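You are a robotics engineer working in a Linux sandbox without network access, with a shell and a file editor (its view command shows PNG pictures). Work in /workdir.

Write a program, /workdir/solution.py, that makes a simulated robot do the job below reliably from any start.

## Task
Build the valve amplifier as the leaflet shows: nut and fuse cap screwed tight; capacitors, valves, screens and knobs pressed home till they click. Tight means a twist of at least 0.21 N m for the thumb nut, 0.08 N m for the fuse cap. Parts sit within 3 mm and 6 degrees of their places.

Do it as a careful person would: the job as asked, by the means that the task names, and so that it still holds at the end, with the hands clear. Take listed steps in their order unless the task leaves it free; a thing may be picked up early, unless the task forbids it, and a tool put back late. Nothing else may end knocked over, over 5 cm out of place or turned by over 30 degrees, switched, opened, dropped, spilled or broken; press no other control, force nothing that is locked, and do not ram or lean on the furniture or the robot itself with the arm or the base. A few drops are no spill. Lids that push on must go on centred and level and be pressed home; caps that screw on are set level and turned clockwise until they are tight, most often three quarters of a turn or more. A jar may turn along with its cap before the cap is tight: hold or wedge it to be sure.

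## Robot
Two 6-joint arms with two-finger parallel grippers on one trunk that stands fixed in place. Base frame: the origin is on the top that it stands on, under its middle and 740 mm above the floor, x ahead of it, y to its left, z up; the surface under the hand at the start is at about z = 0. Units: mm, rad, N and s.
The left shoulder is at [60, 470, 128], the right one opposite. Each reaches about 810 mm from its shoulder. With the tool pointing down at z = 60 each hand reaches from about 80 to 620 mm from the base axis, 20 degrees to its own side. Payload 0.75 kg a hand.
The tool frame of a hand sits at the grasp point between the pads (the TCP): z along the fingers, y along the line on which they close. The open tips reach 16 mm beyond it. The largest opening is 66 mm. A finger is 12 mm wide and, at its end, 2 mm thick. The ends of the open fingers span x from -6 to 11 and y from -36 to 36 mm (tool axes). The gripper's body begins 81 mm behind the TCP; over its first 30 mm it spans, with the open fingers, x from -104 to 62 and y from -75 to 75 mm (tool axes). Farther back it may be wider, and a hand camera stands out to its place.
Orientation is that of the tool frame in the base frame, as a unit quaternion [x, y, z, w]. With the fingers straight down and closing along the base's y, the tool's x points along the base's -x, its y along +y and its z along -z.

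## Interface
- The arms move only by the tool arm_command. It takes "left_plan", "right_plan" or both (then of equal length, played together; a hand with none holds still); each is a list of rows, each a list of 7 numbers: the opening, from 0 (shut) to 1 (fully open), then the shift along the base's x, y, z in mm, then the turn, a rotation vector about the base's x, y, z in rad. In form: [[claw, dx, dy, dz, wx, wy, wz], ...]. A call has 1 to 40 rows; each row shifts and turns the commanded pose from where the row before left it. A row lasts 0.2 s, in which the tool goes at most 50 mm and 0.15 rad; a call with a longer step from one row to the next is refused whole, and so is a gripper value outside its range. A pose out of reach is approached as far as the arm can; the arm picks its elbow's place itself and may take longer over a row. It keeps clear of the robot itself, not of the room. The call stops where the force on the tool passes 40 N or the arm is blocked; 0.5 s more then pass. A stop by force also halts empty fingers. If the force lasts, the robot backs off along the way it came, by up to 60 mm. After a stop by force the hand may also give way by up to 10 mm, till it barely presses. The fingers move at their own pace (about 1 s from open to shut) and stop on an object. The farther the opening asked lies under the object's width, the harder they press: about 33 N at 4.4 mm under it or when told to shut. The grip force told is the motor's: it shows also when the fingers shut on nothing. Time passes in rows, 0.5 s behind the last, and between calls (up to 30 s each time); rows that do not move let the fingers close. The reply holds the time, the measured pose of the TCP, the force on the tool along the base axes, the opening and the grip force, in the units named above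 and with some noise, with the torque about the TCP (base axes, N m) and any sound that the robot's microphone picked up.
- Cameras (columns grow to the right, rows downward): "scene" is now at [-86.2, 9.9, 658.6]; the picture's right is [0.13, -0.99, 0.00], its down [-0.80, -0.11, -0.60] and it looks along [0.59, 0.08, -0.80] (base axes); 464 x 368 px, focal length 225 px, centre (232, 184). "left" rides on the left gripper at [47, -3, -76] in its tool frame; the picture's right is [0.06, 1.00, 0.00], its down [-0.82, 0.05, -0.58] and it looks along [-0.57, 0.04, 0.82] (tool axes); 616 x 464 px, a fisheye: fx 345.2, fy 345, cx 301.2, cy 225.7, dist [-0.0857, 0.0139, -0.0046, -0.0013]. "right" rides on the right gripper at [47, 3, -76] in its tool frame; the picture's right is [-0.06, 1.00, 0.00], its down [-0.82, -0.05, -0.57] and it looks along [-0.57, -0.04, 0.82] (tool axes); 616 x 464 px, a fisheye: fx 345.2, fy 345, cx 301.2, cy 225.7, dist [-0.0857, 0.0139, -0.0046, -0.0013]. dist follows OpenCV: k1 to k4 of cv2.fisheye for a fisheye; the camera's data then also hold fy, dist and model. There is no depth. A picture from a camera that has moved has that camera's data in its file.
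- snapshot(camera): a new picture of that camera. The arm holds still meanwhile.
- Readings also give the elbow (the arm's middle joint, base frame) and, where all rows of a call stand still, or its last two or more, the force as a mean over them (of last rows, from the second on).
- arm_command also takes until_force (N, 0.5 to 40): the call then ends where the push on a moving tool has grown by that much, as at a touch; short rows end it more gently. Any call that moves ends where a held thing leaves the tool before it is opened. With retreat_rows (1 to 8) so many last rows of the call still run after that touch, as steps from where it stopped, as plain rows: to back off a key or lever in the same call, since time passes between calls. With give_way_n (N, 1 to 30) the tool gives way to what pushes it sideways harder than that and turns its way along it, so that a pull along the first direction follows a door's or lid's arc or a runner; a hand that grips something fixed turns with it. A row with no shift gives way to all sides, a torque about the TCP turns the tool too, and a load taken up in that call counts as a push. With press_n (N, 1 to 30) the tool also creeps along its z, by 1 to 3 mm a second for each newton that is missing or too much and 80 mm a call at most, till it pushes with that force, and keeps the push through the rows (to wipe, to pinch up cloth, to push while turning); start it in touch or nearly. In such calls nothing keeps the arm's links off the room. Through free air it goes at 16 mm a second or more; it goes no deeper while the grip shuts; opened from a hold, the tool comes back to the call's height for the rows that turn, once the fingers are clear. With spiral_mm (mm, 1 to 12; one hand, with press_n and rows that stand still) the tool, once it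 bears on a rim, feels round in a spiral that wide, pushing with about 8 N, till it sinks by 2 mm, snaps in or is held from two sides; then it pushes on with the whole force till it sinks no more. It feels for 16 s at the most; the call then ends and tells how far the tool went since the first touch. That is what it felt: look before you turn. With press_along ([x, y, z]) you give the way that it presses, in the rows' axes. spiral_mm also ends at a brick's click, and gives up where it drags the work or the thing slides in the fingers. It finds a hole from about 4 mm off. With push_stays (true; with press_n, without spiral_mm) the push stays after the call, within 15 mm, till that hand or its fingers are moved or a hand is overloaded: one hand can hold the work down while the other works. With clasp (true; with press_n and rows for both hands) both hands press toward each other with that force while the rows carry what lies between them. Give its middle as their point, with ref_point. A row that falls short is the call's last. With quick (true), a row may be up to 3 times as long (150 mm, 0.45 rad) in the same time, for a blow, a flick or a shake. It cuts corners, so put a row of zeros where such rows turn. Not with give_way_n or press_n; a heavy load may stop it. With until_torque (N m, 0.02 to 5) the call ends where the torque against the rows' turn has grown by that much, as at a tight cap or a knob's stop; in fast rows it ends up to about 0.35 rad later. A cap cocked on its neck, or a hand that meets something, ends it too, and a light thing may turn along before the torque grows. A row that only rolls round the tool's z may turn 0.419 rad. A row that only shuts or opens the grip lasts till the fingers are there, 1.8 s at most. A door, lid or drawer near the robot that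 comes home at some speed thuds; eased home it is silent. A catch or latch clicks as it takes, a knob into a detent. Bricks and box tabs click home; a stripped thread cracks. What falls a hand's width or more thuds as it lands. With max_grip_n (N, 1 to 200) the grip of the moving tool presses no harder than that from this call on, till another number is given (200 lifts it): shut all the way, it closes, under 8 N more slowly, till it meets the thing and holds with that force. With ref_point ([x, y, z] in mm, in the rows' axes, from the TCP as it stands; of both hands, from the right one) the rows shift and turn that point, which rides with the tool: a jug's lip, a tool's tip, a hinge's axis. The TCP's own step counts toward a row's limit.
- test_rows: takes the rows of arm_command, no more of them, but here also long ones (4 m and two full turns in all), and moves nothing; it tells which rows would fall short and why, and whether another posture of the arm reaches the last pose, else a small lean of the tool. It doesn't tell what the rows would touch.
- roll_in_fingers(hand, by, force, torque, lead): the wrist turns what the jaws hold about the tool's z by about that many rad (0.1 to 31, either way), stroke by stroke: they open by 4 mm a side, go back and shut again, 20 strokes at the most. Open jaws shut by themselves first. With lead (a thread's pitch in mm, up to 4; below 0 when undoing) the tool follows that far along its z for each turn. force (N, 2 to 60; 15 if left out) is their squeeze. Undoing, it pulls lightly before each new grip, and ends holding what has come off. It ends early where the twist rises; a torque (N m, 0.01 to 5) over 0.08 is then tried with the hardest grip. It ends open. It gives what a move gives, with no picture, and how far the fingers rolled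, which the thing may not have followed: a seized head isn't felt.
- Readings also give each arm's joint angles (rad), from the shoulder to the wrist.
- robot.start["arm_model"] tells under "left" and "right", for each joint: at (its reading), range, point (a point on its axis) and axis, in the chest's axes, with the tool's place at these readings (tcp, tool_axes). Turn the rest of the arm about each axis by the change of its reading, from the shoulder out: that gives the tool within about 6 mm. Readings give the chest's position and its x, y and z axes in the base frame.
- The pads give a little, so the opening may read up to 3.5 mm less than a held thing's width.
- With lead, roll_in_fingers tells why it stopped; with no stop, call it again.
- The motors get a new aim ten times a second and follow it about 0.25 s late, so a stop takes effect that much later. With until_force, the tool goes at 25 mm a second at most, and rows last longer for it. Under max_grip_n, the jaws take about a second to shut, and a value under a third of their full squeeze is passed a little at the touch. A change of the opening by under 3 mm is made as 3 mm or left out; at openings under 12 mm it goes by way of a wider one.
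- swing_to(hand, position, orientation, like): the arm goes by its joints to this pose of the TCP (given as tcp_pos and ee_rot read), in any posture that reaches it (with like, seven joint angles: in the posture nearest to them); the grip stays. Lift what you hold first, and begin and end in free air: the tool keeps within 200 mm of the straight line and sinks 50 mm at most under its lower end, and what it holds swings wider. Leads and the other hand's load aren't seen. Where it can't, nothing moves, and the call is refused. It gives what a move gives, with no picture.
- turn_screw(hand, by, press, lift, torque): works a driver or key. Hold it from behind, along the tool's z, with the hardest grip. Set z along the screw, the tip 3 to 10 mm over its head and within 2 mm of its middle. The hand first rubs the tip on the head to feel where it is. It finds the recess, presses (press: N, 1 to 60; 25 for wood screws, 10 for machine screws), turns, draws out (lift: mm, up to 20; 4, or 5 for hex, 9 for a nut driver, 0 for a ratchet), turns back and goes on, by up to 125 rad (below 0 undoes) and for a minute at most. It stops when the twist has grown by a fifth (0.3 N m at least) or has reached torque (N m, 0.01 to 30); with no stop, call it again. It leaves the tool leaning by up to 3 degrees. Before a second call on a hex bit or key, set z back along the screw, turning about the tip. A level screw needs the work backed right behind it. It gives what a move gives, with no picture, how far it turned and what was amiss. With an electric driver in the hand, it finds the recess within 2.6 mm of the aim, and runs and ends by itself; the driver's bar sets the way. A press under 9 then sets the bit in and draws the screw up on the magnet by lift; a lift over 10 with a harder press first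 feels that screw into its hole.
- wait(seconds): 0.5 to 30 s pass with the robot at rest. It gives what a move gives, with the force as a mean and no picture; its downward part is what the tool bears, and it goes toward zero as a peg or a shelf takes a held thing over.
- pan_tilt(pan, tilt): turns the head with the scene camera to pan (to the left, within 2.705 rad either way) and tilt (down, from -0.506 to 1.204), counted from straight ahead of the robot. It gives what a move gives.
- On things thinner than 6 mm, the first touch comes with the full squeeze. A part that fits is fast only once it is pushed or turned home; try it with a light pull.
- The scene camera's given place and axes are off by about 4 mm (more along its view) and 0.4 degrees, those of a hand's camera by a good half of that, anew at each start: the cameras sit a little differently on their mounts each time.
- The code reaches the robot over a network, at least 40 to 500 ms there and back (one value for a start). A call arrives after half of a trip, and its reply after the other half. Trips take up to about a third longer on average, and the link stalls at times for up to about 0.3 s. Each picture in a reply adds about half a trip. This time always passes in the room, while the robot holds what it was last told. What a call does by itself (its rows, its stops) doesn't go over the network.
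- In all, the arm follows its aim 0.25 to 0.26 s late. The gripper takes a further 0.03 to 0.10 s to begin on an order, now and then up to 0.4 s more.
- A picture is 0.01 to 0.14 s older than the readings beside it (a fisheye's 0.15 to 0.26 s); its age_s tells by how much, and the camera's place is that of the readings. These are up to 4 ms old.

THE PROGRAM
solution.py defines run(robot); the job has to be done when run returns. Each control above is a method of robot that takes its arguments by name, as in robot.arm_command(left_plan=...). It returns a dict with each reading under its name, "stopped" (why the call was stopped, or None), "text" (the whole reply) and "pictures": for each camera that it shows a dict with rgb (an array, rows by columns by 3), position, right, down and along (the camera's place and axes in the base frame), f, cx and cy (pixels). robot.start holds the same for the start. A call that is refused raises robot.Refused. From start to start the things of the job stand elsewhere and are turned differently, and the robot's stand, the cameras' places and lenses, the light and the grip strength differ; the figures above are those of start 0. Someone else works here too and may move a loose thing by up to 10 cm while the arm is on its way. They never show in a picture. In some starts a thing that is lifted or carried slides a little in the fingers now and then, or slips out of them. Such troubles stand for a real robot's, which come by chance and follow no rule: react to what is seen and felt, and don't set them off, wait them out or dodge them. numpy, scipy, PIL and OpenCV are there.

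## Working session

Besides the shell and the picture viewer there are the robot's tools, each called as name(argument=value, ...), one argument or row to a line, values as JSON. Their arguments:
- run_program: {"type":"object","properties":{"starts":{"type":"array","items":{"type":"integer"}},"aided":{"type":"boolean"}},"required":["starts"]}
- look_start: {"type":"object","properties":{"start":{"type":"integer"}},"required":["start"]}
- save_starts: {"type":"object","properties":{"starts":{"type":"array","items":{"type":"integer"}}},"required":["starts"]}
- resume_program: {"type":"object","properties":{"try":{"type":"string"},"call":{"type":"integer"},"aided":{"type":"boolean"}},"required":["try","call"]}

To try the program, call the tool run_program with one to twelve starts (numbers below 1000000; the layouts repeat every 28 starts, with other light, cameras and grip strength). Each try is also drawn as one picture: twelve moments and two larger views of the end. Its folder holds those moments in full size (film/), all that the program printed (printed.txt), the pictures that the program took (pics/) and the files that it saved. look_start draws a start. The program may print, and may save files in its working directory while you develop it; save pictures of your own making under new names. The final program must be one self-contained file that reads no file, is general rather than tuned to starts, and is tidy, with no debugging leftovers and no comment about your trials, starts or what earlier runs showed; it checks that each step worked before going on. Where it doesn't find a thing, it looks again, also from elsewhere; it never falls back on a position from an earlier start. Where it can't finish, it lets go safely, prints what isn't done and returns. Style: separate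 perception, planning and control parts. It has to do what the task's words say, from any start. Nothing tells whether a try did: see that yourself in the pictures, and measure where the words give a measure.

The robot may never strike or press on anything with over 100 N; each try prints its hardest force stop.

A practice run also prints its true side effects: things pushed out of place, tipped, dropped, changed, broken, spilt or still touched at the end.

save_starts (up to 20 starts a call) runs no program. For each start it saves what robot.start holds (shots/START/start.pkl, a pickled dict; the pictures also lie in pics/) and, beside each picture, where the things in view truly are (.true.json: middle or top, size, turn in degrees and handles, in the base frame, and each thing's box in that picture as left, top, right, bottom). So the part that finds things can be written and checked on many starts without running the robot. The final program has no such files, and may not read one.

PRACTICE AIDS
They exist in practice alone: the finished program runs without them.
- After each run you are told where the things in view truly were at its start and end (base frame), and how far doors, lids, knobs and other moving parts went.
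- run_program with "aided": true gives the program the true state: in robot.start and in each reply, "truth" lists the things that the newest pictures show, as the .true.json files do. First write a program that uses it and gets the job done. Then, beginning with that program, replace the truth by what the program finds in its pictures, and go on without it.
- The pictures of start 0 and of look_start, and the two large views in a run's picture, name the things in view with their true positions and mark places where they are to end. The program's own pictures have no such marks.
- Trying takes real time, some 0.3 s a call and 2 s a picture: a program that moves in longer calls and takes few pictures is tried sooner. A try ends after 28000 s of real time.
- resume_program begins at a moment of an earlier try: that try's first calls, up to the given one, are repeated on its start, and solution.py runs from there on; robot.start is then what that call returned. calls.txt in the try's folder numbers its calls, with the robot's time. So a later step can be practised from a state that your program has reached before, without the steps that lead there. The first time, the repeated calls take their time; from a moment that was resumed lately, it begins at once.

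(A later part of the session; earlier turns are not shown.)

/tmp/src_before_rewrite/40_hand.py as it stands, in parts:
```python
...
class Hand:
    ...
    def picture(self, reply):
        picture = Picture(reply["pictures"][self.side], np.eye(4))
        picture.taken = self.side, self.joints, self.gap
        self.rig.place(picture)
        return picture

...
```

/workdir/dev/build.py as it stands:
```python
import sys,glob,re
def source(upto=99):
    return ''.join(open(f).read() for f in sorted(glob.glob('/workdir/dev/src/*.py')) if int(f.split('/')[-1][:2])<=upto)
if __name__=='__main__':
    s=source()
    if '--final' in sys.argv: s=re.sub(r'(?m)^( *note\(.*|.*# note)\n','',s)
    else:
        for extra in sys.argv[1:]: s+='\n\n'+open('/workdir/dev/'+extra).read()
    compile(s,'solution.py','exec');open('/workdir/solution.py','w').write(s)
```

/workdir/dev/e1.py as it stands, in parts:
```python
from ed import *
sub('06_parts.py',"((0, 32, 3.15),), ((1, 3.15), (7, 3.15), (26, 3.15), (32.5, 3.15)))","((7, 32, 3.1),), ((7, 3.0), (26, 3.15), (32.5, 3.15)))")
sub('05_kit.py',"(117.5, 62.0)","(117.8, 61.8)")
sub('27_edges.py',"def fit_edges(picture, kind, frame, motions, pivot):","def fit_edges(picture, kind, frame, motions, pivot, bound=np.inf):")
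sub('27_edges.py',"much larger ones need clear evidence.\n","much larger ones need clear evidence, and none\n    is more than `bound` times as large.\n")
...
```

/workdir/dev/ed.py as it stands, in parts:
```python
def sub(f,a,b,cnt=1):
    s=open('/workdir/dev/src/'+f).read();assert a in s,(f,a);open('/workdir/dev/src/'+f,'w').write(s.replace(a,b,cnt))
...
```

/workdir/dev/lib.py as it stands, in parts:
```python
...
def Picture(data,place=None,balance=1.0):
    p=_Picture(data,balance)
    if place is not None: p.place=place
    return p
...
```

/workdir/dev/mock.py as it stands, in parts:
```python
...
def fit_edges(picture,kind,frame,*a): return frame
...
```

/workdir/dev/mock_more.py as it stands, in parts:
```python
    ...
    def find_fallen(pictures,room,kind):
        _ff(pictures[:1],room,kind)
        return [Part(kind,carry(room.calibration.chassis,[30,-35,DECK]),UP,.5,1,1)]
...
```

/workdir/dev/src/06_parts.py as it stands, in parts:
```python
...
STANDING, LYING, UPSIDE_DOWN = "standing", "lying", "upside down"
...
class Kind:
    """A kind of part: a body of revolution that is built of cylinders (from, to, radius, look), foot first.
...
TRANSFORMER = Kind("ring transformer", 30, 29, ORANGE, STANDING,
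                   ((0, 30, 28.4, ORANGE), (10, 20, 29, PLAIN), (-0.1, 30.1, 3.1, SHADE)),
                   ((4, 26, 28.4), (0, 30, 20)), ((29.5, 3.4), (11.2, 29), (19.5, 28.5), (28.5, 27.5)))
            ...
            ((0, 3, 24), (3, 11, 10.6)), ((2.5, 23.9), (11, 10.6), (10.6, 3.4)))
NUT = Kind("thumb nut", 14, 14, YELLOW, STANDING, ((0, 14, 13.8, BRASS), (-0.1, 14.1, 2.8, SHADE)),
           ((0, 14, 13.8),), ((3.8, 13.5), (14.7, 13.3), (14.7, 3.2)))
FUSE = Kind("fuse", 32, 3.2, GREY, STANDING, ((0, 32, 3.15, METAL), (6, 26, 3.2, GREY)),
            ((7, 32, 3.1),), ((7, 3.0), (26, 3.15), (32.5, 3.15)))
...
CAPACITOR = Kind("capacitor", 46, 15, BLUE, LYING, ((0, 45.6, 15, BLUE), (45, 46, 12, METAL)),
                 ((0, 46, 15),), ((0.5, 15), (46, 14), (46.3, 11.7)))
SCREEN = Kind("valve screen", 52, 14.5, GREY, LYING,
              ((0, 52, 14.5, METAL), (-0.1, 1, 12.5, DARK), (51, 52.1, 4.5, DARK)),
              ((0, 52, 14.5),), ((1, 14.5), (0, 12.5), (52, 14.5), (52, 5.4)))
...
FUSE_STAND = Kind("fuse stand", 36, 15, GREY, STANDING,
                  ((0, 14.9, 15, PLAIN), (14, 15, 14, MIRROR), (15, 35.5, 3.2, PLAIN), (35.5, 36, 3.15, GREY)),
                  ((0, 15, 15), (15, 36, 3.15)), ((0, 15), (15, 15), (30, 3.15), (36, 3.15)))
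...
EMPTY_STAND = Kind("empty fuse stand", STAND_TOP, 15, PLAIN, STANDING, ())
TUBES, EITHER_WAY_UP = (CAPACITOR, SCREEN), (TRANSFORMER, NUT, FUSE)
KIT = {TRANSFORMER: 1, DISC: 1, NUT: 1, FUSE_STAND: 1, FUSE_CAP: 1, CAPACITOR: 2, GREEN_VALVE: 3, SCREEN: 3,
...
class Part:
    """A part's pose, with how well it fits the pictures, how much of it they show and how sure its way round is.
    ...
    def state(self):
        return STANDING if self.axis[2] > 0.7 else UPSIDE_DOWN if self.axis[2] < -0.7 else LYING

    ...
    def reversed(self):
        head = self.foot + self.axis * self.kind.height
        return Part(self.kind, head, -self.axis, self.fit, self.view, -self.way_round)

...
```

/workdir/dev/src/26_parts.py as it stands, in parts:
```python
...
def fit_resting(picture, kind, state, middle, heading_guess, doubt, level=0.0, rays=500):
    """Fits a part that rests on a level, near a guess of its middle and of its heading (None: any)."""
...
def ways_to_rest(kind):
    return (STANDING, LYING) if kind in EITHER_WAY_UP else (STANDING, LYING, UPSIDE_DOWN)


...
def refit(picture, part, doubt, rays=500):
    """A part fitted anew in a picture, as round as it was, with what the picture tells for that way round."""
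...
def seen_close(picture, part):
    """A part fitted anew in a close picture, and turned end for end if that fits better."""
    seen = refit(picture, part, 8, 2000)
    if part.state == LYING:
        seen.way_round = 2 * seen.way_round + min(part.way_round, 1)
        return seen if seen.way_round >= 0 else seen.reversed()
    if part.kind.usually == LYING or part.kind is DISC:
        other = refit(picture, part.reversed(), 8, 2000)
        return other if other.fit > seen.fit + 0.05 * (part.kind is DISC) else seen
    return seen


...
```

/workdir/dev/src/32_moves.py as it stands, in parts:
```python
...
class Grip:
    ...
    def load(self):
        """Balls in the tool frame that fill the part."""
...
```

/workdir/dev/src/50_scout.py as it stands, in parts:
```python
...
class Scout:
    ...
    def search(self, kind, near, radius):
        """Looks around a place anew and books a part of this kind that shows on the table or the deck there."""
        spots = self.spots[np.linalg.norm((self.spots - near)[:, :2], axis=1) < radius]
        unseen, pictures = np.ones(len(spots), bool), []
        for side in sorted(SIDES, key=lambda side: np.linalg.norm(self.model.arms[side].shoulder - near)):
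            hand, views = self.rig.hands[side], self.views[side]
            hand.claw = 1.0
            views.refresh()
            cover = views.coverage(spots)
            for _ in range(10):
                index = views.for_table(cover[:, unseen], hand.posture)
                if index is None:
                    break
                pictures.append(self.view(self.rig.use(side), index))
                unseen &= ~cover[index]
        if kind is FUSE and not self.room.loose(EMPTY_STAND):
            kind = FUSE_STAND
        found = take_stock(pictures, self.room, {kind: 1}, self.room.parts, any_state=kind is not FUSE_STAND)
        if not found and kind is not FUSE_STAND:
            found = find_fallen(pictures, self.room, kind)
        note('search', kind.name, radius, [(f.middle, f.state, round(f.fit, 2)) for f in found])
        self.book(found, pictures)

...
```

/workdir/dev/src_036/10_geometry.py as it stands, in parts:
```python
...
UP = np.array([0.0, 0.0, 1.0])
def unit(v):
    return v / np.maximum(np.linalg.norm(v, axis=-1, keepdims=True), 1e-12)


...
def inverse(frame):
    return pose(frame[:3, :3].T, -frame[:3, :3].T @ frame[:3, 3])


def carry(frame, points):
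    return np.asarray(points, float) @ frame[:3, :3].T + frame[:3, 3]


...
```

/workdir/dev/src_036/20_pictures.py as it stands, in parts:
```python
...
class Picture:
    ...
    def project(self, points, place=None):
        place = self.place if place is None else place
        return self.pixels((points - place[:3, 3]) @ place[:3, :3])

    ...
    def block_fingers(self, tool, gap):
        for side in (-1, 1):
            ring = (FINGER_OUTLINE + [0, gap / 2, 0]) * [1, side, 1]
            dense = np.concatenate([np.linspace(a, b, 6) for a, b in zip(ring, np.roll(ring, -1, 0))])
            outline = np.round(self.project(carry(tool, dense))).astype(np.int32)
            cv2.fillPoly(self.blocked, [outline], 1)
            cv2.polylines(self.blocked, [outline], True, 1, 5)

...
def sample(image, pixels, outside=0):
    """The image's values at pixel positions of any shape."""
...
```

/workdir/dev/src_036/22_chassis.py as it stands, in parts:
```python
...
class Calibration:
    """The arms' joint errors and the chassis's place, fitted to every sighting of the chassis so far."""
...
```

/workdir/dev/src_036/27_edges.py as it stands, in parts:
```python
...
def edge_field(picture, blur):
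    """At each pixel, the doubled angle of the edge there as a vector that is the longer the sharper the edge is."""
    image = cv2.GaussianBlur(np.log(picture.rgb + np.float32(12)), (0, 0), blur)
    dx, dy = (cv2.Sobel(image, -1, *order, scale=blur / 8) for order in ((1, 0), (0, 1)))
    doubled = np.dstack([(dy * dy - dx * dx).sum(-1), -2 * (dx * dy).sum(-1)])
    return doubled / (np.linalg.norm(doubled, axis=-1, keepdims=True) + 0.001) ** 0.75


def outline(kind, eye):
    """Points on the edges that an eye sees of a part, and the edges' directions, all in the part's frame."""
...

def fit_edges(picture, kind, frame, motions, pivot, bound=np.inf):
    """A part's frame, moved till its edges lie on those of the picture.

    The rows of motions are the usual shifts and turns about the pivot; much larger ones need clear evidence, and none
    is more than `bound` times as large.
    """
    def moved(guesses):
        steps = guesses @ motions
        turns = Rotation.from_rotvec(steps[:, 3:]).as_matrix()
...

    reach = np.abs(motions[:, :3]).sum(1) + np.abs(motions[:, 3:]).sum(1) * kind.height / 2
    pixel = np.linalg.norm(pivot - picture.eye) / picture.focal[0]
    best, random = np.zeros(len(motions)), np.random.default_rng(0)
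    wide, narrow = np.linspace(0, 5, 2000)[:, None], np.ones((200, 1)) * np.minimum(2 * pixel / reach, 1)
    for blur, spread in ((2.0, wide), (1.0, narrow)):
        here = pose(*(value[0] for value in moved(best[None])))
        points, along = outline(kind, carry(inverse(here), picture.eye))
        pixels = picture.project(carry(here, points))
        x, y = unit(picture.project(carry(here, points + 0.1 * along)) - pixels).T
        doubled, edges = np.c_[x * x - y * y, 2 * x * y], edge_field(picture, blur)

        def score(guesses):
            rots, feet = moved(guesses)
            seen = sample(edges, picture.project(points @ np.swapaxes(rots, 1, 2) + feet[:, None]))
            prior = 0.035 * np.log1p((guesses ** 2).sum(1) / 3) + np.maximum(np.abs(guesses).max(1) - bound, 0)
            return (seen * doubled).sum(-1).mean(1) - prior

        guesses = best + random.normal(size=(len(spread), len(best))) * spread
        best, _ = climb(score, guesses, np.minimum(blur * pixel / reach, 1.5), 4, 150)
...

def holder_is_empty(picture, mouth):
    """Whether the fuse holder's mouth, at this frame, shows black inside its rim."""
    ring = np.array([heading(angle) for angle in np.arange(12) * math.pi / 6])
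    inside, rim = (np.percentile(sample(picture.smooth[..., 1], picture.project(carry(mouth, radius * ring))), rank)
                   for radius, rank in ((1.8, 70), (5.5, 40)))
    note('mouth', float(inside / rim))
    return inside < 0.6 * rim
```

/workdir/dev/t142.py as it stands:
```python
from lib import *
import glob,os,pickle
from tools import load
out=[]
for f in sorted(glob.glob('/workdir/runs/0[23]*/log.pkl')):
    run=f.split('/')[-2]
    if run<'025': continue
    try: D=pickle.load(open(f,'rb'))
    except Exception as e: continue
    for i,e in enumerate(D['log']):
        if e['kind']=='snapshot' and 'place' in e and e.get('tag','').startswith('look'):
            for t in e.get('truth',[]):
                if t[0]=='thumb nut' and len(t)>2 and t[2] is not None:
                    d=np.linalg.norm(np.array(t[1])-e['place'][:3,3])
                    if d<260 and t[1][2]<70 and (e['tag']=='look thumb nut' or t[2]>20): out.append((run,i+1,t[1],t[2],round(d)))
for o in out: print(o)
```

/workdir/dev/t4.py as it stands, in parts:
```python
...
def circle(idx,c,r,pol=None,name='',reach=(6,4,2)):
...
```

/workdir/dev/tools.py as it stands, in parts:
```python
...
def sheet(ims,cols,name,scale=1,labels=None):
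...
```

```bash
cd /workdir/dev; cat > t143.py <<'E'
from lib import *
import pickle
CASES=[('038_start396',187),('038_start396',206),('038_start396',208),('038_start396',222),('038_start403',216),('038_start403',218),('038_start403',232),('038_start414',167),('038_start414',169),('038_start414',184),('038_start434',244),('038_start434',249),('038_start434',298),('038_start434',324),('025_start373',130),('025_start373',132),('025_start373',134),('025_start373',148)]
def pic(run,call,cache={}):
    if run not in cache: cache.clear();D=load(run);C=Calibration();C.__dict__.update({k:v for k,v in D['cal'].items() if k!='arms'});cache[run]=D,C
    D,C=cache[run];e=D['log'][call-1];P=Picture(e['data'],e['place'],e.get('balance',1.0));P.block_fingers(e['place']@inverse(e['mount']),e['gap']);P.e=e
    nut=[(f,a) for n,f,a in e['parts'] if n=='thumb nut']
    return P,Part(NUT,*nut[0]) if nut else None
def crop(P,c,half=26,size=260):
    s=half*P.focal[0]/np.linalg.norm(P.eye-c);k=size/(2*s);x,y=P.project(c)
    M=np.array([[k,0,size/2-k*x],[0,k,size/2-k*y]]);return cv2.warpAffine(P.rgb,M,(size,size),flags=cv2.INTER_CUBIC),M
if __name__=='__main__':
    ims=[];lab=[]
    for r,c in CASES:
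        P,part=pic(r,c);ims.append(crop(P,part.middle)[0]);lab.append(r[-3:]+' %d'%c)
    sheet(ims,6,'s',labels=lab)
E
OMP_NUM_THREADS=1 python3 t143.py
```

```text
(no output)
```

View /workdir/v/s.png

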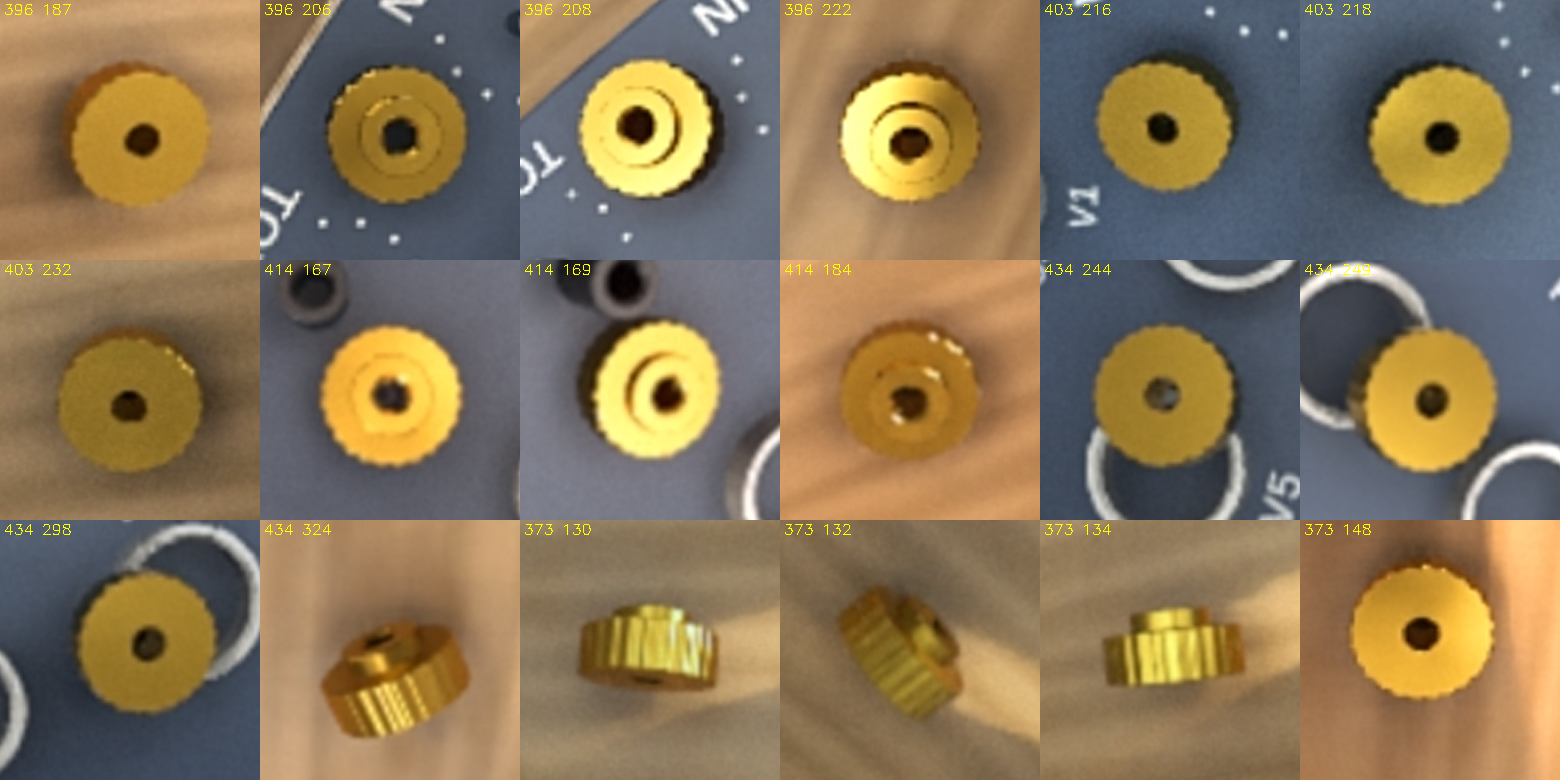

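```bash
cd /workdir/dev; . ./show.sh; B=038 show 434 167 345 | grep -v settled; B=025 show 373 110 150 | grep -v settled; sed -n 222,249p src/30_room.py
```

```text
[167 423s] TROUBLE exercise: slipped
[174 434s] search thumb nut 150 []
[207 509s] search thumb nut 2000 []
[207 509s] TROUBLE no thumb nut is to be seen where a hand gets at it
[241 602s] search thumb nut 2000 [(([347.9, -46.3, 54.4]), 'lying', np.float64(0.29))]
[244 628s] look thumb nut standing fit 0.30 view 1.00 way 1.00 1.00 moved [2.4 0.2 -7.1] turn 85.64
[246 632s] look thumb nut lying fit 0.19 view 1.00 way 1.00 1.00 moved [-1.9 0.7 7.8] turn 76.47
[249 645s] look thumb nut lying fit 0.39 view 1.00 way 1.00 1.00 moved [-1.1 -2.5 -1.] turn 19.93
[251 651s] look thumb nut lying fit 0.32 view 1.00 way 1.00 1.00 moved [-0.6 -0.5 0.1] turn 177.03
[254 664s] look thumb nut standing fit 0.16 view 1.00 way 1.00 1.00 moved [3. 5.9 -7.2] turn 88.52
[256 668s] look thumb nut lying fit 0.13 view 1.00 way 1.00 1.00 moved [0.2 2.9 1.3] turn 157.14
[260 676s] search thumb nut 150 []
[260 676s] TROUBLE the thumb nut is not where it was
[295 754s] search thumb nut 2000 [(([347.1, -46.6, 55.1]), 'lying', np.float64(0.17))]
[298 786s] look thumb nut standing fit 0.16 view 1.00 way 1.00 1.00 moved [1.7 4.6 -8.1] turn 101.22
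[300 791s] look thumb nut standing fit 0.14 view 1.00 way 1.00 1.00 moved [-0.7 2.7 -4.4] turn 92.76
[304 800s] search thumb nut 150 [(([349. , -43.5, 54.]), 'lying', np.float64(0.17))]
[304 800s] TROUBLE the thumb nut is not where it was
[306 808s] look thumb nut standing fit 0.06 view 1.00 way 1.00 1.00 moved [-1.7 1.8 -7.] turn 89.89
[308 814s] look thumb nut lying fit 0.21 view 1.00 way 1.00 1.00 moved [-0.7 -3.1 0.4] turn 33.33
[308 814s] plan right -48 24.28 16.00 [348.3 -46.6 54.4] [0.7 -0.7 0.] -> (([140., 180., 7.]), 'standing')
[311 825s] at False [0.1 -0.9 1.] [1.7 0.4 3.2]
[312 827s] taken [8.7 -3.6 15.] [-42.5 0.9 -38.5]
[317 841s] touch z off 9.78 [-2.6 -4.2 1.6]
[318 843s] touch z off 9.76 [-1.8 -1.2 1.4]
[319 845s] touch z off 9.80 [-1.6 -1. 0.7]
[324 858s] look thumb nut standing fit 0.21 view 1.00 way 1.00 0.00 moved [1.8 -6.3 0.] turn 0.00
[324 858s] plan left 0 0.18 16.00 [142.5 178.7 7.] [0. 0. 1.] -> None
[328 866s] at False [-0.4 1.1 -0.7] [0.8 -0.6 4.4]
[329 868s] taken [1.2 -0.2 19.7] [-0.3 0.2 -57.3]
[333 875s] in hand [1.5 -0. -0.5 -0. -0.1 -0.]
[333 875s] track 0.91 shift [0.7 0.9 -0.5]
[335 880s] first [1.8 0.4 0.5] [3. -4.3 13.3]
[335 880s] peck [1.8 0.4 0.5] [-0.5 -0.3] [3. -4.3 13.3] 27.00 True
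[337 882s] in hand [3.1 0.1 -4.3 -0. -0.4 0.]
[337 882s] track 0.89 shift [0.9 1. -0.7]
[339 886s] first [3.4 2.4 2.7] [4.1 -3.8 16.2]
[339 886s] peck [3.4 2.4 2.7] [-1. -0.8] [4.1 -3.8 16.2] 26.10 True
[339 886s] RIM -2.68
[341 888s] in hand [1.1 -0. -5.9 0. -1. -0.]
[341 888s] track 0.91 shift [1.2 0.8 -0.5]
[113 244s] look thumb nut standing fit 0.88 view 1.00 way 1.00 0.00 moved [-1.5 2.4 0.] turn 0.00
[113 244s] plan left 0 1.75 16.00 [57.2 -97.2 7.] [0. 0. 1.] -> None
[117 252s] at False [0.1 0.1 0.2] [-0.3 -3.1 3.1]
[118 253s] taken [-0.5 1.1 18.] [0.1 -0.2 -57.3]
[120 256s] stopped in row 1 (left hand): the held thing left the tool; the commanded pose is now the measured one
[120 256s] TROUBLE the part has slipped out of the fingers
[128 271s] search thumb nut 150 [(([82.1, -100.2, 14.]), 'lying', np.float64(0.55))]
[130 278s] look thumb nut lying fit 0.49 view 1.00 way 0.00 0.00 moved [0.3 0. 0.] turn 8.76
[132 281s] look thumb nut lying fit 0.65 view 1.00 way 0.00 0.00 moved [0.1 -0.9 0.] turn 3.92
[134 285s] look thumb nut lying fit 0.69 view 1.00 way 0.00 0.00 moved [-0.9 1.2 0.] turn 0.67
[134 285s] plan right -48 20.75 16.00 [81.6 -99.8 14.] [1. -0.2 -0.] -> (([60., -100., 7.]), 'standing')
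[138 294s] at False [0.4 1.6 0.8] [-2.7 -4.6 4.3]
[139 296s] taken [5.4 0.6 13.8] [-42.3 0.2 -38.7]
[143 307s] touch z off 2.13 [0.4 1.2 -1.4]
[148 319s] look thumb nut standing fit 0.91 view 1.00 way 1.00 0.00 moved [-1.7 5. 0.] turn 0.00
[148 319s] plan left 0 13.68 16.00 [57.9 -94.3 7.] [0. 0. 1.] -> None

def lookout(room, side, part, stance, tried):
    """A tool pose near the stance for a close look at a part, from another side than the tried eyes, or None.

    A lying capacitor or screen has to show an end, which tells its way round; any other part is looked at from above.
    """
    arm, tools = room.calibration.arms[side], shifted(LOOKOUTS, part.middle)
    tools = tools[arm.ease(tools) > 0]
    if not len(tools):
        return None
    eyes = (tools @ room.calibration.mount(side))[:, :3, 3]
    sights, distances = unit(eyes - part.middle), np.linalg.norm(eyes - part.middle, axis=1)
    costs = travel_time(arm.solve(stance), arm.solve(tools)) + 0.03 * np.maximum(distances - 200, 0)
    if part.state == LYING and part.kind in TUBES:
        facing = np.abs(sights @ part.axis)
        costs += 20 * np.maximum(0.64 - facing, 0) + 10 * np.maximum(0.7 - sights[:, 2], 0)
    else:
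        costs += 15 * np.maximum(0.9 - sights[:, 2], 0)
    for eye in tried:
        costs += 15 * np.maximum(0.5 - np.linalg.norm(sights - unit(eye - part.middle), axis=1), 0)
    best = np.argsort(costs)[:400]
    clear = room.least_clearance(tools[best], hand_balls(MAX_GAP), room.cylinders())
    ends = part.foot + np.array([[0], [part.kind.height]]) * part.axis
    rays = ends[:, None] + (eyes[best, None, None] - ends[:, None]) * np.linspace(0.08, 0.7, 9)[:, None]
    in_view = room.from_known(rays, room.cylinders(without=part)).min((1, 2))
    costs = costs[best] + 0.3 * np.maximum(28 - clear, 0) + 0.4 * np.clip(6 - in_view, 0, 12)
    costs = np.where(clear > 12, costs, np.inf)
    return tools[best[costs.argmin()]] if np.isfinite(costs.min()) else None
```

```bash
cd /workdir/dev; cp -r src src_038; cat > e200.py <<'E'
from ed import *
sub('06_parts.py','''NUT = Kind("thumb nut", 14, 14, YELLOW, STANDING, ((0, 14, 13.8, BRASS), (-0.1, 14.1, 2.8, SHADE)),
           ((0, 14, 13.8),), ((3.8, 13.5), (14.7, 13.3), (14.7, 3.2)))''','''NUT = Kind("thumb nut", 14, 14, YELLOW, STANDING, ((0, 4, 8, BRASS), (4, 14, 13.8, BRASS), (-0.1, 14.1, 2.8, SHADE)),
           ((0, 4, 8), (3.6, 14, 13.8)), ((0, 7.8), (3.8, 13.5), (14.7, 13.3), (14.7, 3.2)))''')
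sub('06_parts.py','(TRANSFORMER, NUT, FUSE)','(TRANSFORMER, FUSE)')
E
cat ed.py; python3 e200.py; cat > t144.py <<'E'
from t143 import *
import glob,re
def agreement(picture,kind,frame,blur=1.0):
    points,along=outline(kind,carry(inverse(frame),picture.eye))
    pixels=picture.project(carry(frame,points));x,y=unit(picture.project(carry(frame,points+0.1*along))-pixels).T
    return (sample(edge_field(picture,blur),pixels)*np.c_[x*x-y*y,2*x*y]).sum(-1),points
def both(P,part):
    out=[]
    for p in (part,part.reversed()):
        m=np.diag([1.5,1.5,0,0,0,.12])[[0,1,5] if p.state==LYING else [0,1]]
        f=fit_edges(P,NUT,p.frame,m,p.middle);v,pts=agreement(P,NUT,f);out.append((f,v,pts))
    return out
if __name__=='__main__':
  ims=[];lab=[]
  for r,c in CASES:
    P,part=pic(r,c);t=[t for t in P.e['truth'] if t[0]=='thumb nut']
    if r[-3:]=='434' and c<300: part=Part(NUT,np.array([348,-45,49.]),UP)
    if r[-3:]=='434' and c>300: part=fit_resting(P,NUT,LYING,part.middle,None,10)
    elif part.state==LYING or part.level<20: part=refit(P,part,8,2000)
    res=both(P,part);print(r[-3:],c,t and t[0][2],part.state,'fit %.2f way %.2f'%(part.fit,part.way_round),['%.2f %.1f collar %.2f'%(v.mean(),(v-.08).sum(),v[np.hypot(*p[:,:2].T).round()==8].mean() if (np.hypot(*p[:,:2].T).round()==8).any() else 0) for f,v,p in res])
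    for f,v,pts in res:
        im,M=crop(P,part.middle,size=170)
        for x,y in np.c_[P.project(carry(f,pts)),np.ones(len(pts))]@M.T: cv2.circle(im,(int(x),int(y)),1,(0,255,0),-1)
        ims.append(im);lab.append(r[-3:]+' %d'%c)
  sheet(ims,8,'s',labels=lab)
E
OMP_NUM_THREADS=1 python3 t144.py
```

```text
def sub(f,a,b,cnt=1):
    s=open('/workdir/dev/src/'+f).read();assert a in s,(f,a);open('/workdir/dev/src/'+f,'w').write(s.replace(a,b,cnt))
def between(f,a,b,new):
    s=open('/workdir/dev/src/'+f).read();i=s.index(a);j=s.index(b,i) if b else len(s);open('/workdir/dev/src/'+f,'w').write(s[:i]+new+s[j:])
396 187 0 standing fit 0.93 way 0.00 ['0.48 36.5 collar 0.00', '0.23 14.8 collar 0.00']
396 206 180 standing fit 0.00 way 0.00 ['0.52 38.9 collar 0.00', '0.34 22.0 collar 0.16']
396 208 180 standing fit 0.00 way 0.00 ['0.63 49.6 collar 0.00', '0.47 37.0 collar 0.23']
396 222 180 standing fit 0.86 way 0.00 ['0.51 38.9 collar 0.00', '0.39 29.0 collar 0.25']
403 216 0 lying fit 0.58 way -0.46 ['0.11 2.8 collar 0.09', '0.12 3.6 collar 0.11']
403 218 0 standing fit 0.00 way 0.00 ['0.59 46.6 collar 0.00', '0.32 22.3 collar -0.00']
403 232 0 standing fit 0.94 way 0.00 ['0.41 30.1 collar 0.00', '0.19 10.2 collar -0.01']
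414 167 180 standing fit 0.00 way 0.00 ['0.56 42.0 collar 0.00', '0.36 24.3 collar 0.12']
414 169 180 standing fit 0.00 way 0.00 ['0.53 41.2 collar 0.00', '0.43 35.6 collar 0.18']
414 184 [] standing fit 0.80 way 0.00 ['0.36 25.4 collar 0.00', '0.24 15.5 collar 0.12']
434 244 0 standing fit 0.00 way 0.00 ['0.46 33.8 collar 0.00', '0.29 18.9 collar 0.00']
434 249 0 standing fit 0.00 way 0.00 ['0.50 39.0 collar 0.00', '0.29 20.0 collar 0.00']
434 298 0 standing fit 0.00 way 0.00 ['0.53 41.2 collar 0.00', '0.30 20.9 collar -0.00']
434 324 90 lying fit 0.82 way 0.32 ['0.26 18.8 collar 0.08', '0.34 25.3 collar 0.22']
373 130 90 lying fit 0.74 way 1.09 ['0.28 22.1 collar 0.26', '0.18 9.6 collar 0.05']
373 132 90 lying fit 0.82 way 0.93 ['0.25 16.7 collar 0.27', '0.17 9.5 collar 0.13']
373 134 90 lying fit 0.85 way 1.08 ['0.28 20.8 collar 0.28', '0.14 7.0 collar 0.28']
373 148 0 standing fit 0.94 way 0.00 ['0.52 39.9 collar 0.00', '0.26 16.3 collar 0.01']
```

View /workdir/v/s.png

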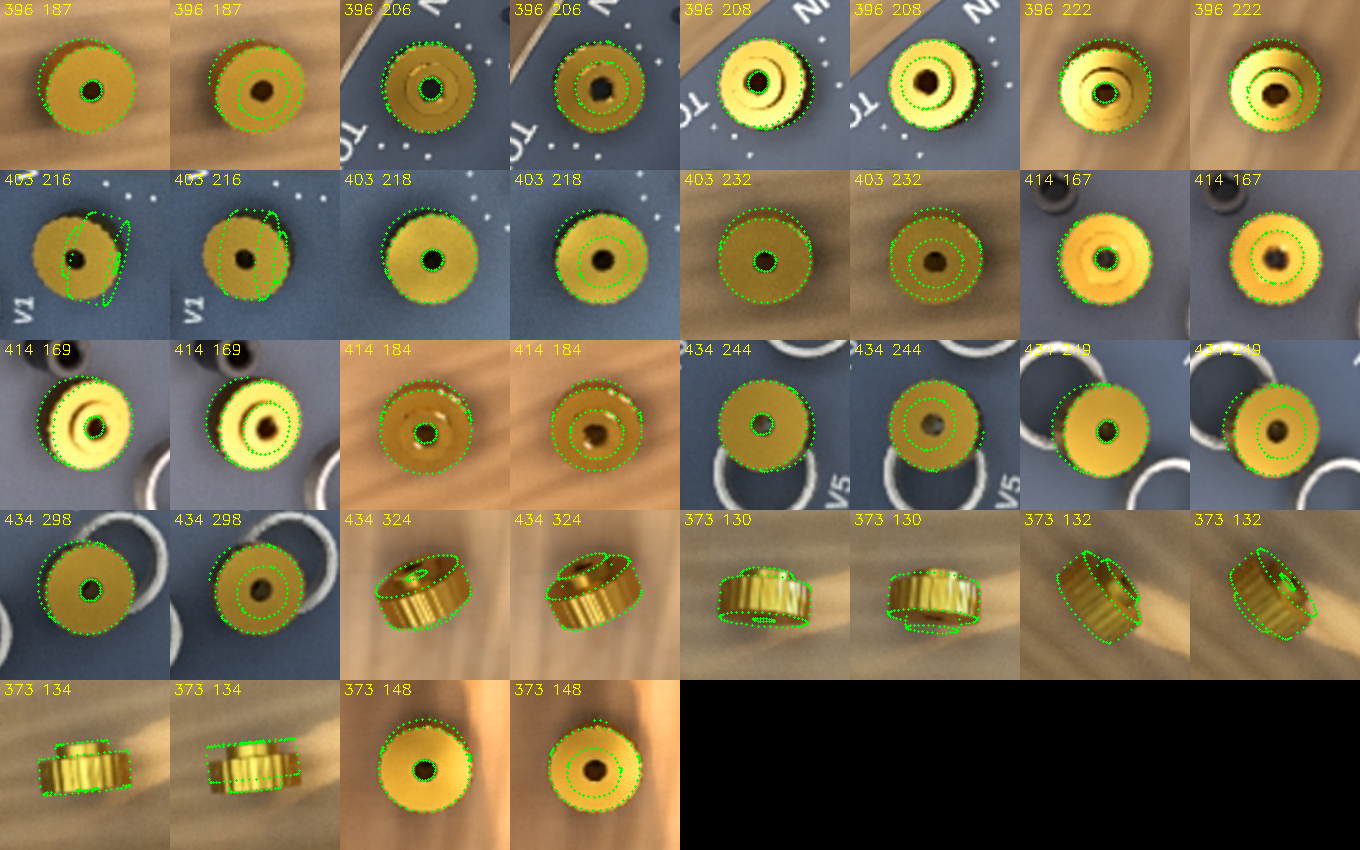

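```bash
cd /workdir/dev; cat > e201.py <<'E'
from ed import *
sub('06_parts.py','TUBES, EITHER_WAY_UP = (CAPACITOR, SCREEN), (TRANSFORMER, FUSE)','TUBES, ALIKE_FROM_AFAR = (CAPACITOR, SCREEN), (TRANSFORMER, NUT, FUSE)')
sub('26_parts.py','''    return (STANDING, LYING) if kind in EITHER_WAY_UP else (STANDING, LYING, UPSIDE_DOWN)''','''    """The ways to rest that can be told apart from afar."""
    return (STANDING, LYING) if kind in ALIKE_FROM_AFAR else (STANDING, LYING, UPSIDE_DOWN)''')
sub('26_parts.py','''    seen = refit(picture, part, 8, 2000)
    if part.state == LYING:
        seen.way_round = 2 * seen.way_round + min(part.way_round, 1)
        return seen if seen.way_round >= 0 else seen.reversed()
''','''    seen = refit(picture, part, 8, 2000)
    if part.kind is NUT:
        seen.way_round = 4 * (collar_shows(picture, seen) - collar_shows(picture, seen.reversed()))
    if part.state == LYING or part.kind is NUT:
        seen.way_round = 2 * seen.way_round + min(part.way_round, 1) * (part.state == LYING)
        return seen if seen.way_round >= 0 else seen.reversed()
''')
sub('27_edges.py','''def fit_edges(''','''def edge_directions(picture, frame, points, along):
    """How edges through these points of a frame run in a picture, as unit vectors of the doubled angle."""
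    x, y = unit(picture.project(carry(frame, points + 0.1 * along)) - picture.project(carry(frame, points))).T
    return np.c_[x * x - y * y, 2 * x * y]


def fit_edges(''')
sub('27_edges.py','''        pixels = picture.project(carry(here, points))
        x, y = unit(picture.project(carry(here, points + 0.1 * along)) - pixels).T
        doubled, edges = np.c_[x * x - y * y, 2 * x * y], edge_field(picture, blur)
''','''        doubled, edges = edge_directions(picture, here, points, along), edge_field(picture, blur)
''')
sub('27_edges.py','''def holder_is_empty(''','''def collar_shows(picture, nut):
    """How clearly the collar at a resting nut's foot shows where this pose has it; a hidden one counts as faint."""
    frame = fit_edges(picture, NUT, nut.frame, np.diag([1.5, 1.5, 0, 0, 0, 0.12])[[0, 1, 5]], nut.middle)
    points, along = outline(NUT, carry(inverse(frame), picture.eye))
    collar = points[:, 2] < 3.5
    seen = sample(edge_field(picture, 1.0), picture.project(carry(frame, points)))
    agreement = (seen * edge_directions(picture, frame, points, along)).sum(1)[collar]
    return float(agreement.mean()) if collar.sum() > 5 else 0.06


def holder_is_empty(''')
sub('50_scout.py','''        if not found and kind is not FUSE_STAND:
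            found = find_fallen(pictures, self.room, kind)
''','''        if kind is not FUSE_STAND:
            found = sorted(found + find_fallen(pictures, self.room, kind), key=lambda part: -part.fit)[:1]
''')
E
python3 e201.py; cat > t145.py <<'E'
from t143 import *
import subprocess,ast
allc=[ast.literal_eval(l) for l in open('nutcases.txt')]
for r,c,m,tilt,d in allc+[('038_start414',184,None,180,0)]:
    P,part=pic(r,c)
    if part is None or part.level>20 or (r[-3:]=='434' and c==324): continue
    seen=seen_close(P,part);s2=seen_close(P,part.reversed())
    print(r[-8:],c,tilt,part.state[:5],'->',seen.state[:5],'fit %.2f way %.2f'%(seen.fit,seen.way_round),'| rev ->',s2.state[:5],'%.2f %.2f'%(s2.fit,s2.way_round),s2.middle-seen.middle,'%.0f'%(seen.axis@s2.axis),flush=True)
E
OMP_NUM_THREADS=1 python3 t142.py > nutcases.txt; OMP_NUM_THREADS=1 python3 t145.py; cat t111.py
```

```text
start364 95 0 stand -> stand fit 0.92 way 0.45 | rev -> stand 0.91 0.45 [0.82 0.89 0.  ] 1
start364 109 0 stand -> stand fit 0.80 way 0.98 | rev -> stand 0.74 0.98 [ 0.57 -1.56  0.  ] 1
start367 90 0 stand -> stand fit 0.88 way 0.45 | rev -> stand 0.85 0.48 [1.25 0.8  0.  ] 1
start367 104 0 stand -> stand fit 0.95 way 0.35 | rev -> stand 0.87 0.35 [-0.01 -1.53  0.  ] 1
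start369 96 0 stand -> stand fit 0.92 way 0.44 | rev -> stand 0.86 0.44 [0.24 1.25 0.  ] 1
start369 110 0 stand -> stand fit 0.91 way 0.49 | rev -> stand 0.83 0.48 [ 0.06 -1.39  0.  ] 1
start373 99 0 stand -> stand fit 0.96 way 0.52 | rev -> stand 0.98 0.52 [ 0.21 -0.27  0.  ] 1
start373 113 0 stand -> stand fit 0.93 way 0.32 | rev -> stand 0.91 0.32 [-0.15 -1.13  0.  ] 1
start373 130 90 lying -> lying fit 0.74 way 1.57 | rev -> lying 0.74 1.53 [-0.19  0.12  0.  ] 1
start373 132 90 lying -> lying fit 0.82 way 1.00 | rev -> lying 0.80 1.04 [-0.2  -0.35  0.  ] 1
start373 134 90 lying -> lying fit 0.85 way 0.02 | rev -> lying 0.90 0.16 [ 0.36 -0.19  0.  ] 1
start373 148 0 stand -> stand fit 0.94 way 0.42 | rev -> stand 0.93 0.42 [ 0.16 -0.87  0.  ] 1
start374 105 0 stand -> stand fit 0.97 way 0.43 | rev -> stand 0.88 0.41 [0.72 1.11 0.  ] 1
start374 121 0 stand -> stand fit 0.92 way 0.49 | rev -> stand 0.88 0.49 [ 0.44 -1.14  0.  ] 1
start376 110 0 stand -> stand fit 0.93 way 0.48 | rev -> stand 0.91 0.48 [ 1.09 -0.05  0.  ] 1
start376 124 0 stand -> stand fit 0.91 way 0.70 | rev -> stand 0.86 0.70 [ 0.36 -1.13  0.  ] 1
start379 92 0 stand -> stand fit 0.89 way 0.48 | rev -> stand 0.88 0.48 [0.84 0.62 0.  ] 1
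start379 106 0 stand -> stand fit 0.90 way 0.38 | rev -> stand 0.84 0.38 [ 0.55 -1.22  0.  ] 1
start380 97 0 stand -> stand fit 0.92 way 0.45 | rev -> stand 0.90 0.43 [1.27 0.63 0.  ] 1
start380 113 0 stand -> stand fit 0.93 way 0.61 | rev -> stand 0.85 0.61 [-0.14 -1.74  0.  ] 1
start384 94 0 stand -> stand fit 0.92 way 0.46 | rev -> stand 0.94 0.46 [ 0.34 -0.39  0.  ] 1
start384 108 0 stand -> stand fit 0.64 way 0.53 | rev -> stand 0.58 0.53 [ 0.96 -1.28  0.  ] 1
start386 134 0 stand -> stand fit 0.93 way 0.51 | rev -> stand 0.92 0.49 [1.19 0.25 0.  ] 1
start386 148 0 stand -> stand fit 0.95 way 0.60 | rev -> stand 0.88 0.60 [ 0.17 -1.35  0.  ] 1
start389 94 0 stand -> stand fit 0.91 way 0.47 | rev -> stand 0.90 0.45 [0.88 0.52 0.  ] 1
start389 108 0 stand -> stand fit 0.92 way 0.70 | rev -> stand 0.86 0.71 [ 0.37 -1.35  0.  ] 1
start391 110 0 stand -> stand fit 0.92 way 0.50 | rev -> stand 0.89 0.49 [ 0.65 -1.21  0.  ] 1
start392 99 0 stand -> stand fit 0.92 way 0.47 | rev -> stand 0.91 0.47 [1.02 0.75 0.  ] 1
start392 114 0 stand -> stand fit 0.68 way 0.52 | rev -> stand 0.62 0.53 [ 0.36 -1.41  0.  ] 1
start396 99 0 stand -> stand fit 0.93 way 0.48 | rev -> stand 0.88 0.48 [1.28 0.94 0.  ] 1
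start396 113 0 stand -> stand fit 0.86 way 0.71 | rev -> stand 0.80 0.71 [ 0.38 -1.37  0.  ] 1
start397 101 0 stand -> stand fit 0.94 way 0.51 | rev -> stand 0.94 0.51 [0.64 0.38 0.  ] 1
start397 115 0 stand -> stand fit 0.77 way 0.79 | rev -> stand 0.71 0.78 [ 0.25 -1.42  0.  ] 1
start398 108 0 stand -> stand fit 0.94 way 0.48 | rev -> stand 0.94 0.48 [-0.31 -0.11 -0.  ] 1
start398 122 0 stand -> stand fit 0.94 way 0.54 | rev -> stand 0.89 0.54 [ 0.45 -1.17  0.  ] 1
start401 112 0 stand -> stand fit 0.92 way 0.45 | rev -> stand 0.90 0.45 [0.99 0.59 0.  ] 1
start401 126 0 stand -> stand fit 0.91 way 0.51 | rev -> stand 0.85 0.52 [ 0.82 -1.35  0.  ] 1
start402 95 0 stand -> stand fit 0.94 way 0.48 | rev -> stand 0.86 0.48 [ 1.79 -0.08  0.  ] 1
start402 110 0 stand -> stand fit 0.88 way 0.56 | rev -> stand 0.83 0.56 [ 0.8  -1.05  0.  ] 1
start403 102 0 stand -> stand fit 0.93 way 0.44 | rev -> stand 0.89 0.44 [ 1.26 -0.68 -0.  ] 1
start404 114 0 stand -> stand fit 0.93 way 0.48 | rev -> stand 0.91 0.48 [ 0.85 -0.08  0.  ] 1
start404 128 0 stand -> stand fit 0.89 way 0.52 | rev -> stand 0.88 0.52 [ 0.65 -1.01  0.  ] 1
start407 99 0 stand -> stand fit 0.92 way 0.45 | rev -> stand 0.89 0.45 [1.31 0.79 0.  ] 1
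start407 113 0 stand -> stand fit 0.89 way 0.60 | rev -> stand 0.84 0.60 [ 0.6  -1.31  0.  ] 1
start414 97 0 stand -> stand fit 0.98 way 0.43 | rev -> stand 0.98 0.43 [0.54 0.44 0.  ] 1
start414 111 0 stand -> stand fit 0.92 way 0.68 | rev -> stand 0.86 0.67 [-0.03 -1.44  0.  ] 1
start418 97 0 stand -> stand fit 0.95 way 0.56 | rev -> stand 0.98 0.56 [-0.01  0.28 -0.  ] 1
start418 111 0 stand -> stand fit 0.89 way 0.61 | rev -> stand 0.84 0.61 [ 0.04 -1.17  0.  ] 1
start419 100 0 stand -> stand fit 0.92 way 0.45 | rev -> stand 0.90 0.45 [ 0.63 -1.06  0.  ] 1
start392 93 0 stand -> stand fit 0.92 way 0.48 | rev -> stand 0.91 0.48 [1.02 0.85 0.  ] 1
start392 108 0 stand -> stand fit 0.70 way 0.58 | rev -> stand 0.65 0.58 [ 0.49 -1.54  0.  ] 1
start392 118 0 stand -> stand fit -0.73 way 0.33 | rev -> stand -0.73 0.34 [ 0.19 -0.51  0.  ] 1
start392 120 0 stand -> stand fit -0.87 way 0.46 | rev -> stand -0.88 0.50 [-26.73  16.65   0.  ] 1
start392 128 0 stand -> stand fit 0.74 way 1.08 | rev -> stand 0.69 1.08 [ 0.5  -1.45  0.  ] 1
start397 112 0 stand -> stand fit 0.93 way 0.46 | rev -> stand 0.92 0.46 [0.74 0.5  0.  ] 1
start397 126 0 stand -> stand fit 0.77 way 0.82 | rev -> stand 0.73 0.81 [ 0.54 -1.01  0.  ] 1
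start398 100 0 stand -> stand fit 0.95 way 0.52 | rev -> stand 0.93 0.52 [-0.71 -0.2  -0.  ] 1
start398 114 0 stand -> stand fit 0.93 way 0.58 | rev -> stand 0.89 0.58 [ 0.85 -1.13  0.  ] 1
start403 108 0 stand -> stand fit 0.92 way 0.50 | rev -> stand 0.89 0.48 [ 1.32 -0.63 -0.  ] 1
start414 96 0 stand -> stand fit 0.97 way 0.44 | rev -> stand 0.98 0.44 [0.35 0.55 0.  ] 1
start414 110 0 stand -> stand fit 0.92 way 0.48 | rev -> stand 0.84 0.48 [ 0.06 -1.79  0.  ] 1
start418 105 0 stand -> stand fit 0.95 way 0.29 | rev -> stand 0.97 0.29 [0.02 0.06 0.  ] 1
start418 121 0 stand -> stand fit 0.91 way 0.52 | rev -> stand 0.86 0.51 [-1.23 -0.58  0.  ] 1
start418 135 0 stand -> stand fit 0.85 way 0.46 | rev -> stand 0.81 0.44 [ 1.48 -0.81  0.  ] 1
start419 100 0 stand -> stand fit 0.93 way 0.40 | rev -> stand 0.88 0.40 [ 0.81 -1.2   0.  ] 1
start434 107 0 stand -> stand fit 0.90 way 0.44 | rev -> stand 0.89 0.44 [1.3  0.69 0.  ] 1
start434 121 0 stand -> stand fit 0.75 way 0.85 | rev -> stand 0.70 0.85 [ 0.36 -1.58  0.  ] 1
start396 187 0 stand -> stand fit 0.93 way 0.46 | rev -> stand 0.90 0.46 [1.2  1.16 0.  ] 1
start396 222 180 stand -> upsid fit 0.86 way 1.59 | rev -> upsid 0.89 1.62 [ 0.41 -0.92  0.  ] 1
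start403 197 0 stand -> stand fit 0.92 way 0.41 | rev -> stand 0.90 0.41 [ 0.95 -0.44  0.  ] 1
start403 232 0 stand -> stand fit 0.94 way 0.52 | rev -> stand 0.92 0.49 [ 1.18 -0.31  0.  ] 1
start414 148 0 stand -> stand fit 0.98 way 0.49 | rev -> stand 0.99 0.49 [0.32 0.35 0.  ] 1
start434 157 0 stand -> stand fit 0.90 way 0.50 | rev -> stand 0.85 0.50 [ 1.34 -1.07  0.  ] 1
start414 184 180 stand -> upsid fit 0.80 way 0.55 | rev -> upsid 0.85 0.58 [ 1.16 -0.46  0.  ] 1
# planner over all layouts, with jitter
from t68 import *
import glob,os
runs={}
for d in sorted(glob.glob('/workdir/runs/0[12][4-9]_start*')):
    r=d.split('/')[-1]
    if r[:3] in('015','019','024','025'): runs[int(r.split('start')[1])%28]=r
def start_room(lay):
    f='room_%d.pkl'%lay
    if not os.path.exists(f):
        run=runs[lay];D=load(run);i=[i for i,x in enumerate(D['log']) if x.get('parts')];e=D['log'][i[0]] if i else print(run,'no parts')
        cal=dict(D['cal']);pickle.dump(dict(cal=cal,leaflet=D['leaflet'],wall=D.get('wall',2000),bare=D['bare'],parts=e['parts']),open(f,'wb'))
    D=pickle.load(open(f,'rb'));C=Calibration();C.__dict__.update({k:v for k,v in D['cal'].items() if k!='arms'})
    room=Room(C,D['leaflet'],D['wall'] if D['wall']<1000 else (700 if lay in (2,3,21,22,24,26) else 750)-8);room.bare|=D['bare']
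    room.parts=[Part(KINDS[n],f,a,way_round=1.0) for n,f,a in D['parts']];room.update_clutter();return room
def chain(room,part,seat):
    w='';c=0
    for k in range(5):
        m=MovePlanner(room,part,seat,[]).plan()
        if m is None: w+='NONE';c=999;room.parts.remove(part);room.filled.append(seat);break
        arm=room.calibration.arms[m.side];c=c or m.cost
        if lookout(room,m.side,part,m.take.tool,[]) is None: w+='(NOLOOK)'
        e=min(arm.ease(m.take.tool),arm.ease(m.leave.tool));b=room.least_clearance(m.take.tool,BODY_BALLS,room.cylinders(part))
        w+='%s%d%s%s '%(m.side[0],m.grip.slant,'(e%.2f)'%e if e<0.05 else '','(b%.0f)'%b if b<8 else '');room.parts.remove(part)
        if m.stop is None: room.filled.append(seat);break
        part=m.stop;room.parts.append(part)
    return c,w.strip()
if __name__=='__main__':
  rng=np.random.default_rng(int(sys.argv[2]))
  for lay in [l for l in range(int(sys.argv[1]),28,2) if l!=6]:
    room=start_room(lay)
    for p in room.parts:
        mid=p.middle+np.r_[rng.normal(size=2)*2.5,0];p.axis=rotation(UP*rng.normal()*0.04)@p.axis;p.foot=mid-p.axis*p.kind.height/2
    loose=list(room.parts);out=[];t=time.time();n=0
    for seat in STEPS:
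        tgt=seat.frame(room.calibration.chassis,seat.home)[:3,3]
        cand=[p for p in loose if p.kind is (FUSE_STAND if seat.kind is FUSE else seat.kind)]
        if not cand: out.append(seat.name+' MISSING');room.filled.append(seat);continue
        part=min(cand,key=lambda p:np.linalg.norm(p.middle-tgt));loose.remove(part)
        c,w=chain(room,part,seat);n+=len(w.split())
        if c>55 or '(' in w or (seat.kind is FUSE and (c>15)): out.append('%s %.0f:%s'%(seat.name,c,w))
    print(lay,'%.0fs'%(time.time()-t),n,' | '.join(out),flush=True)
```

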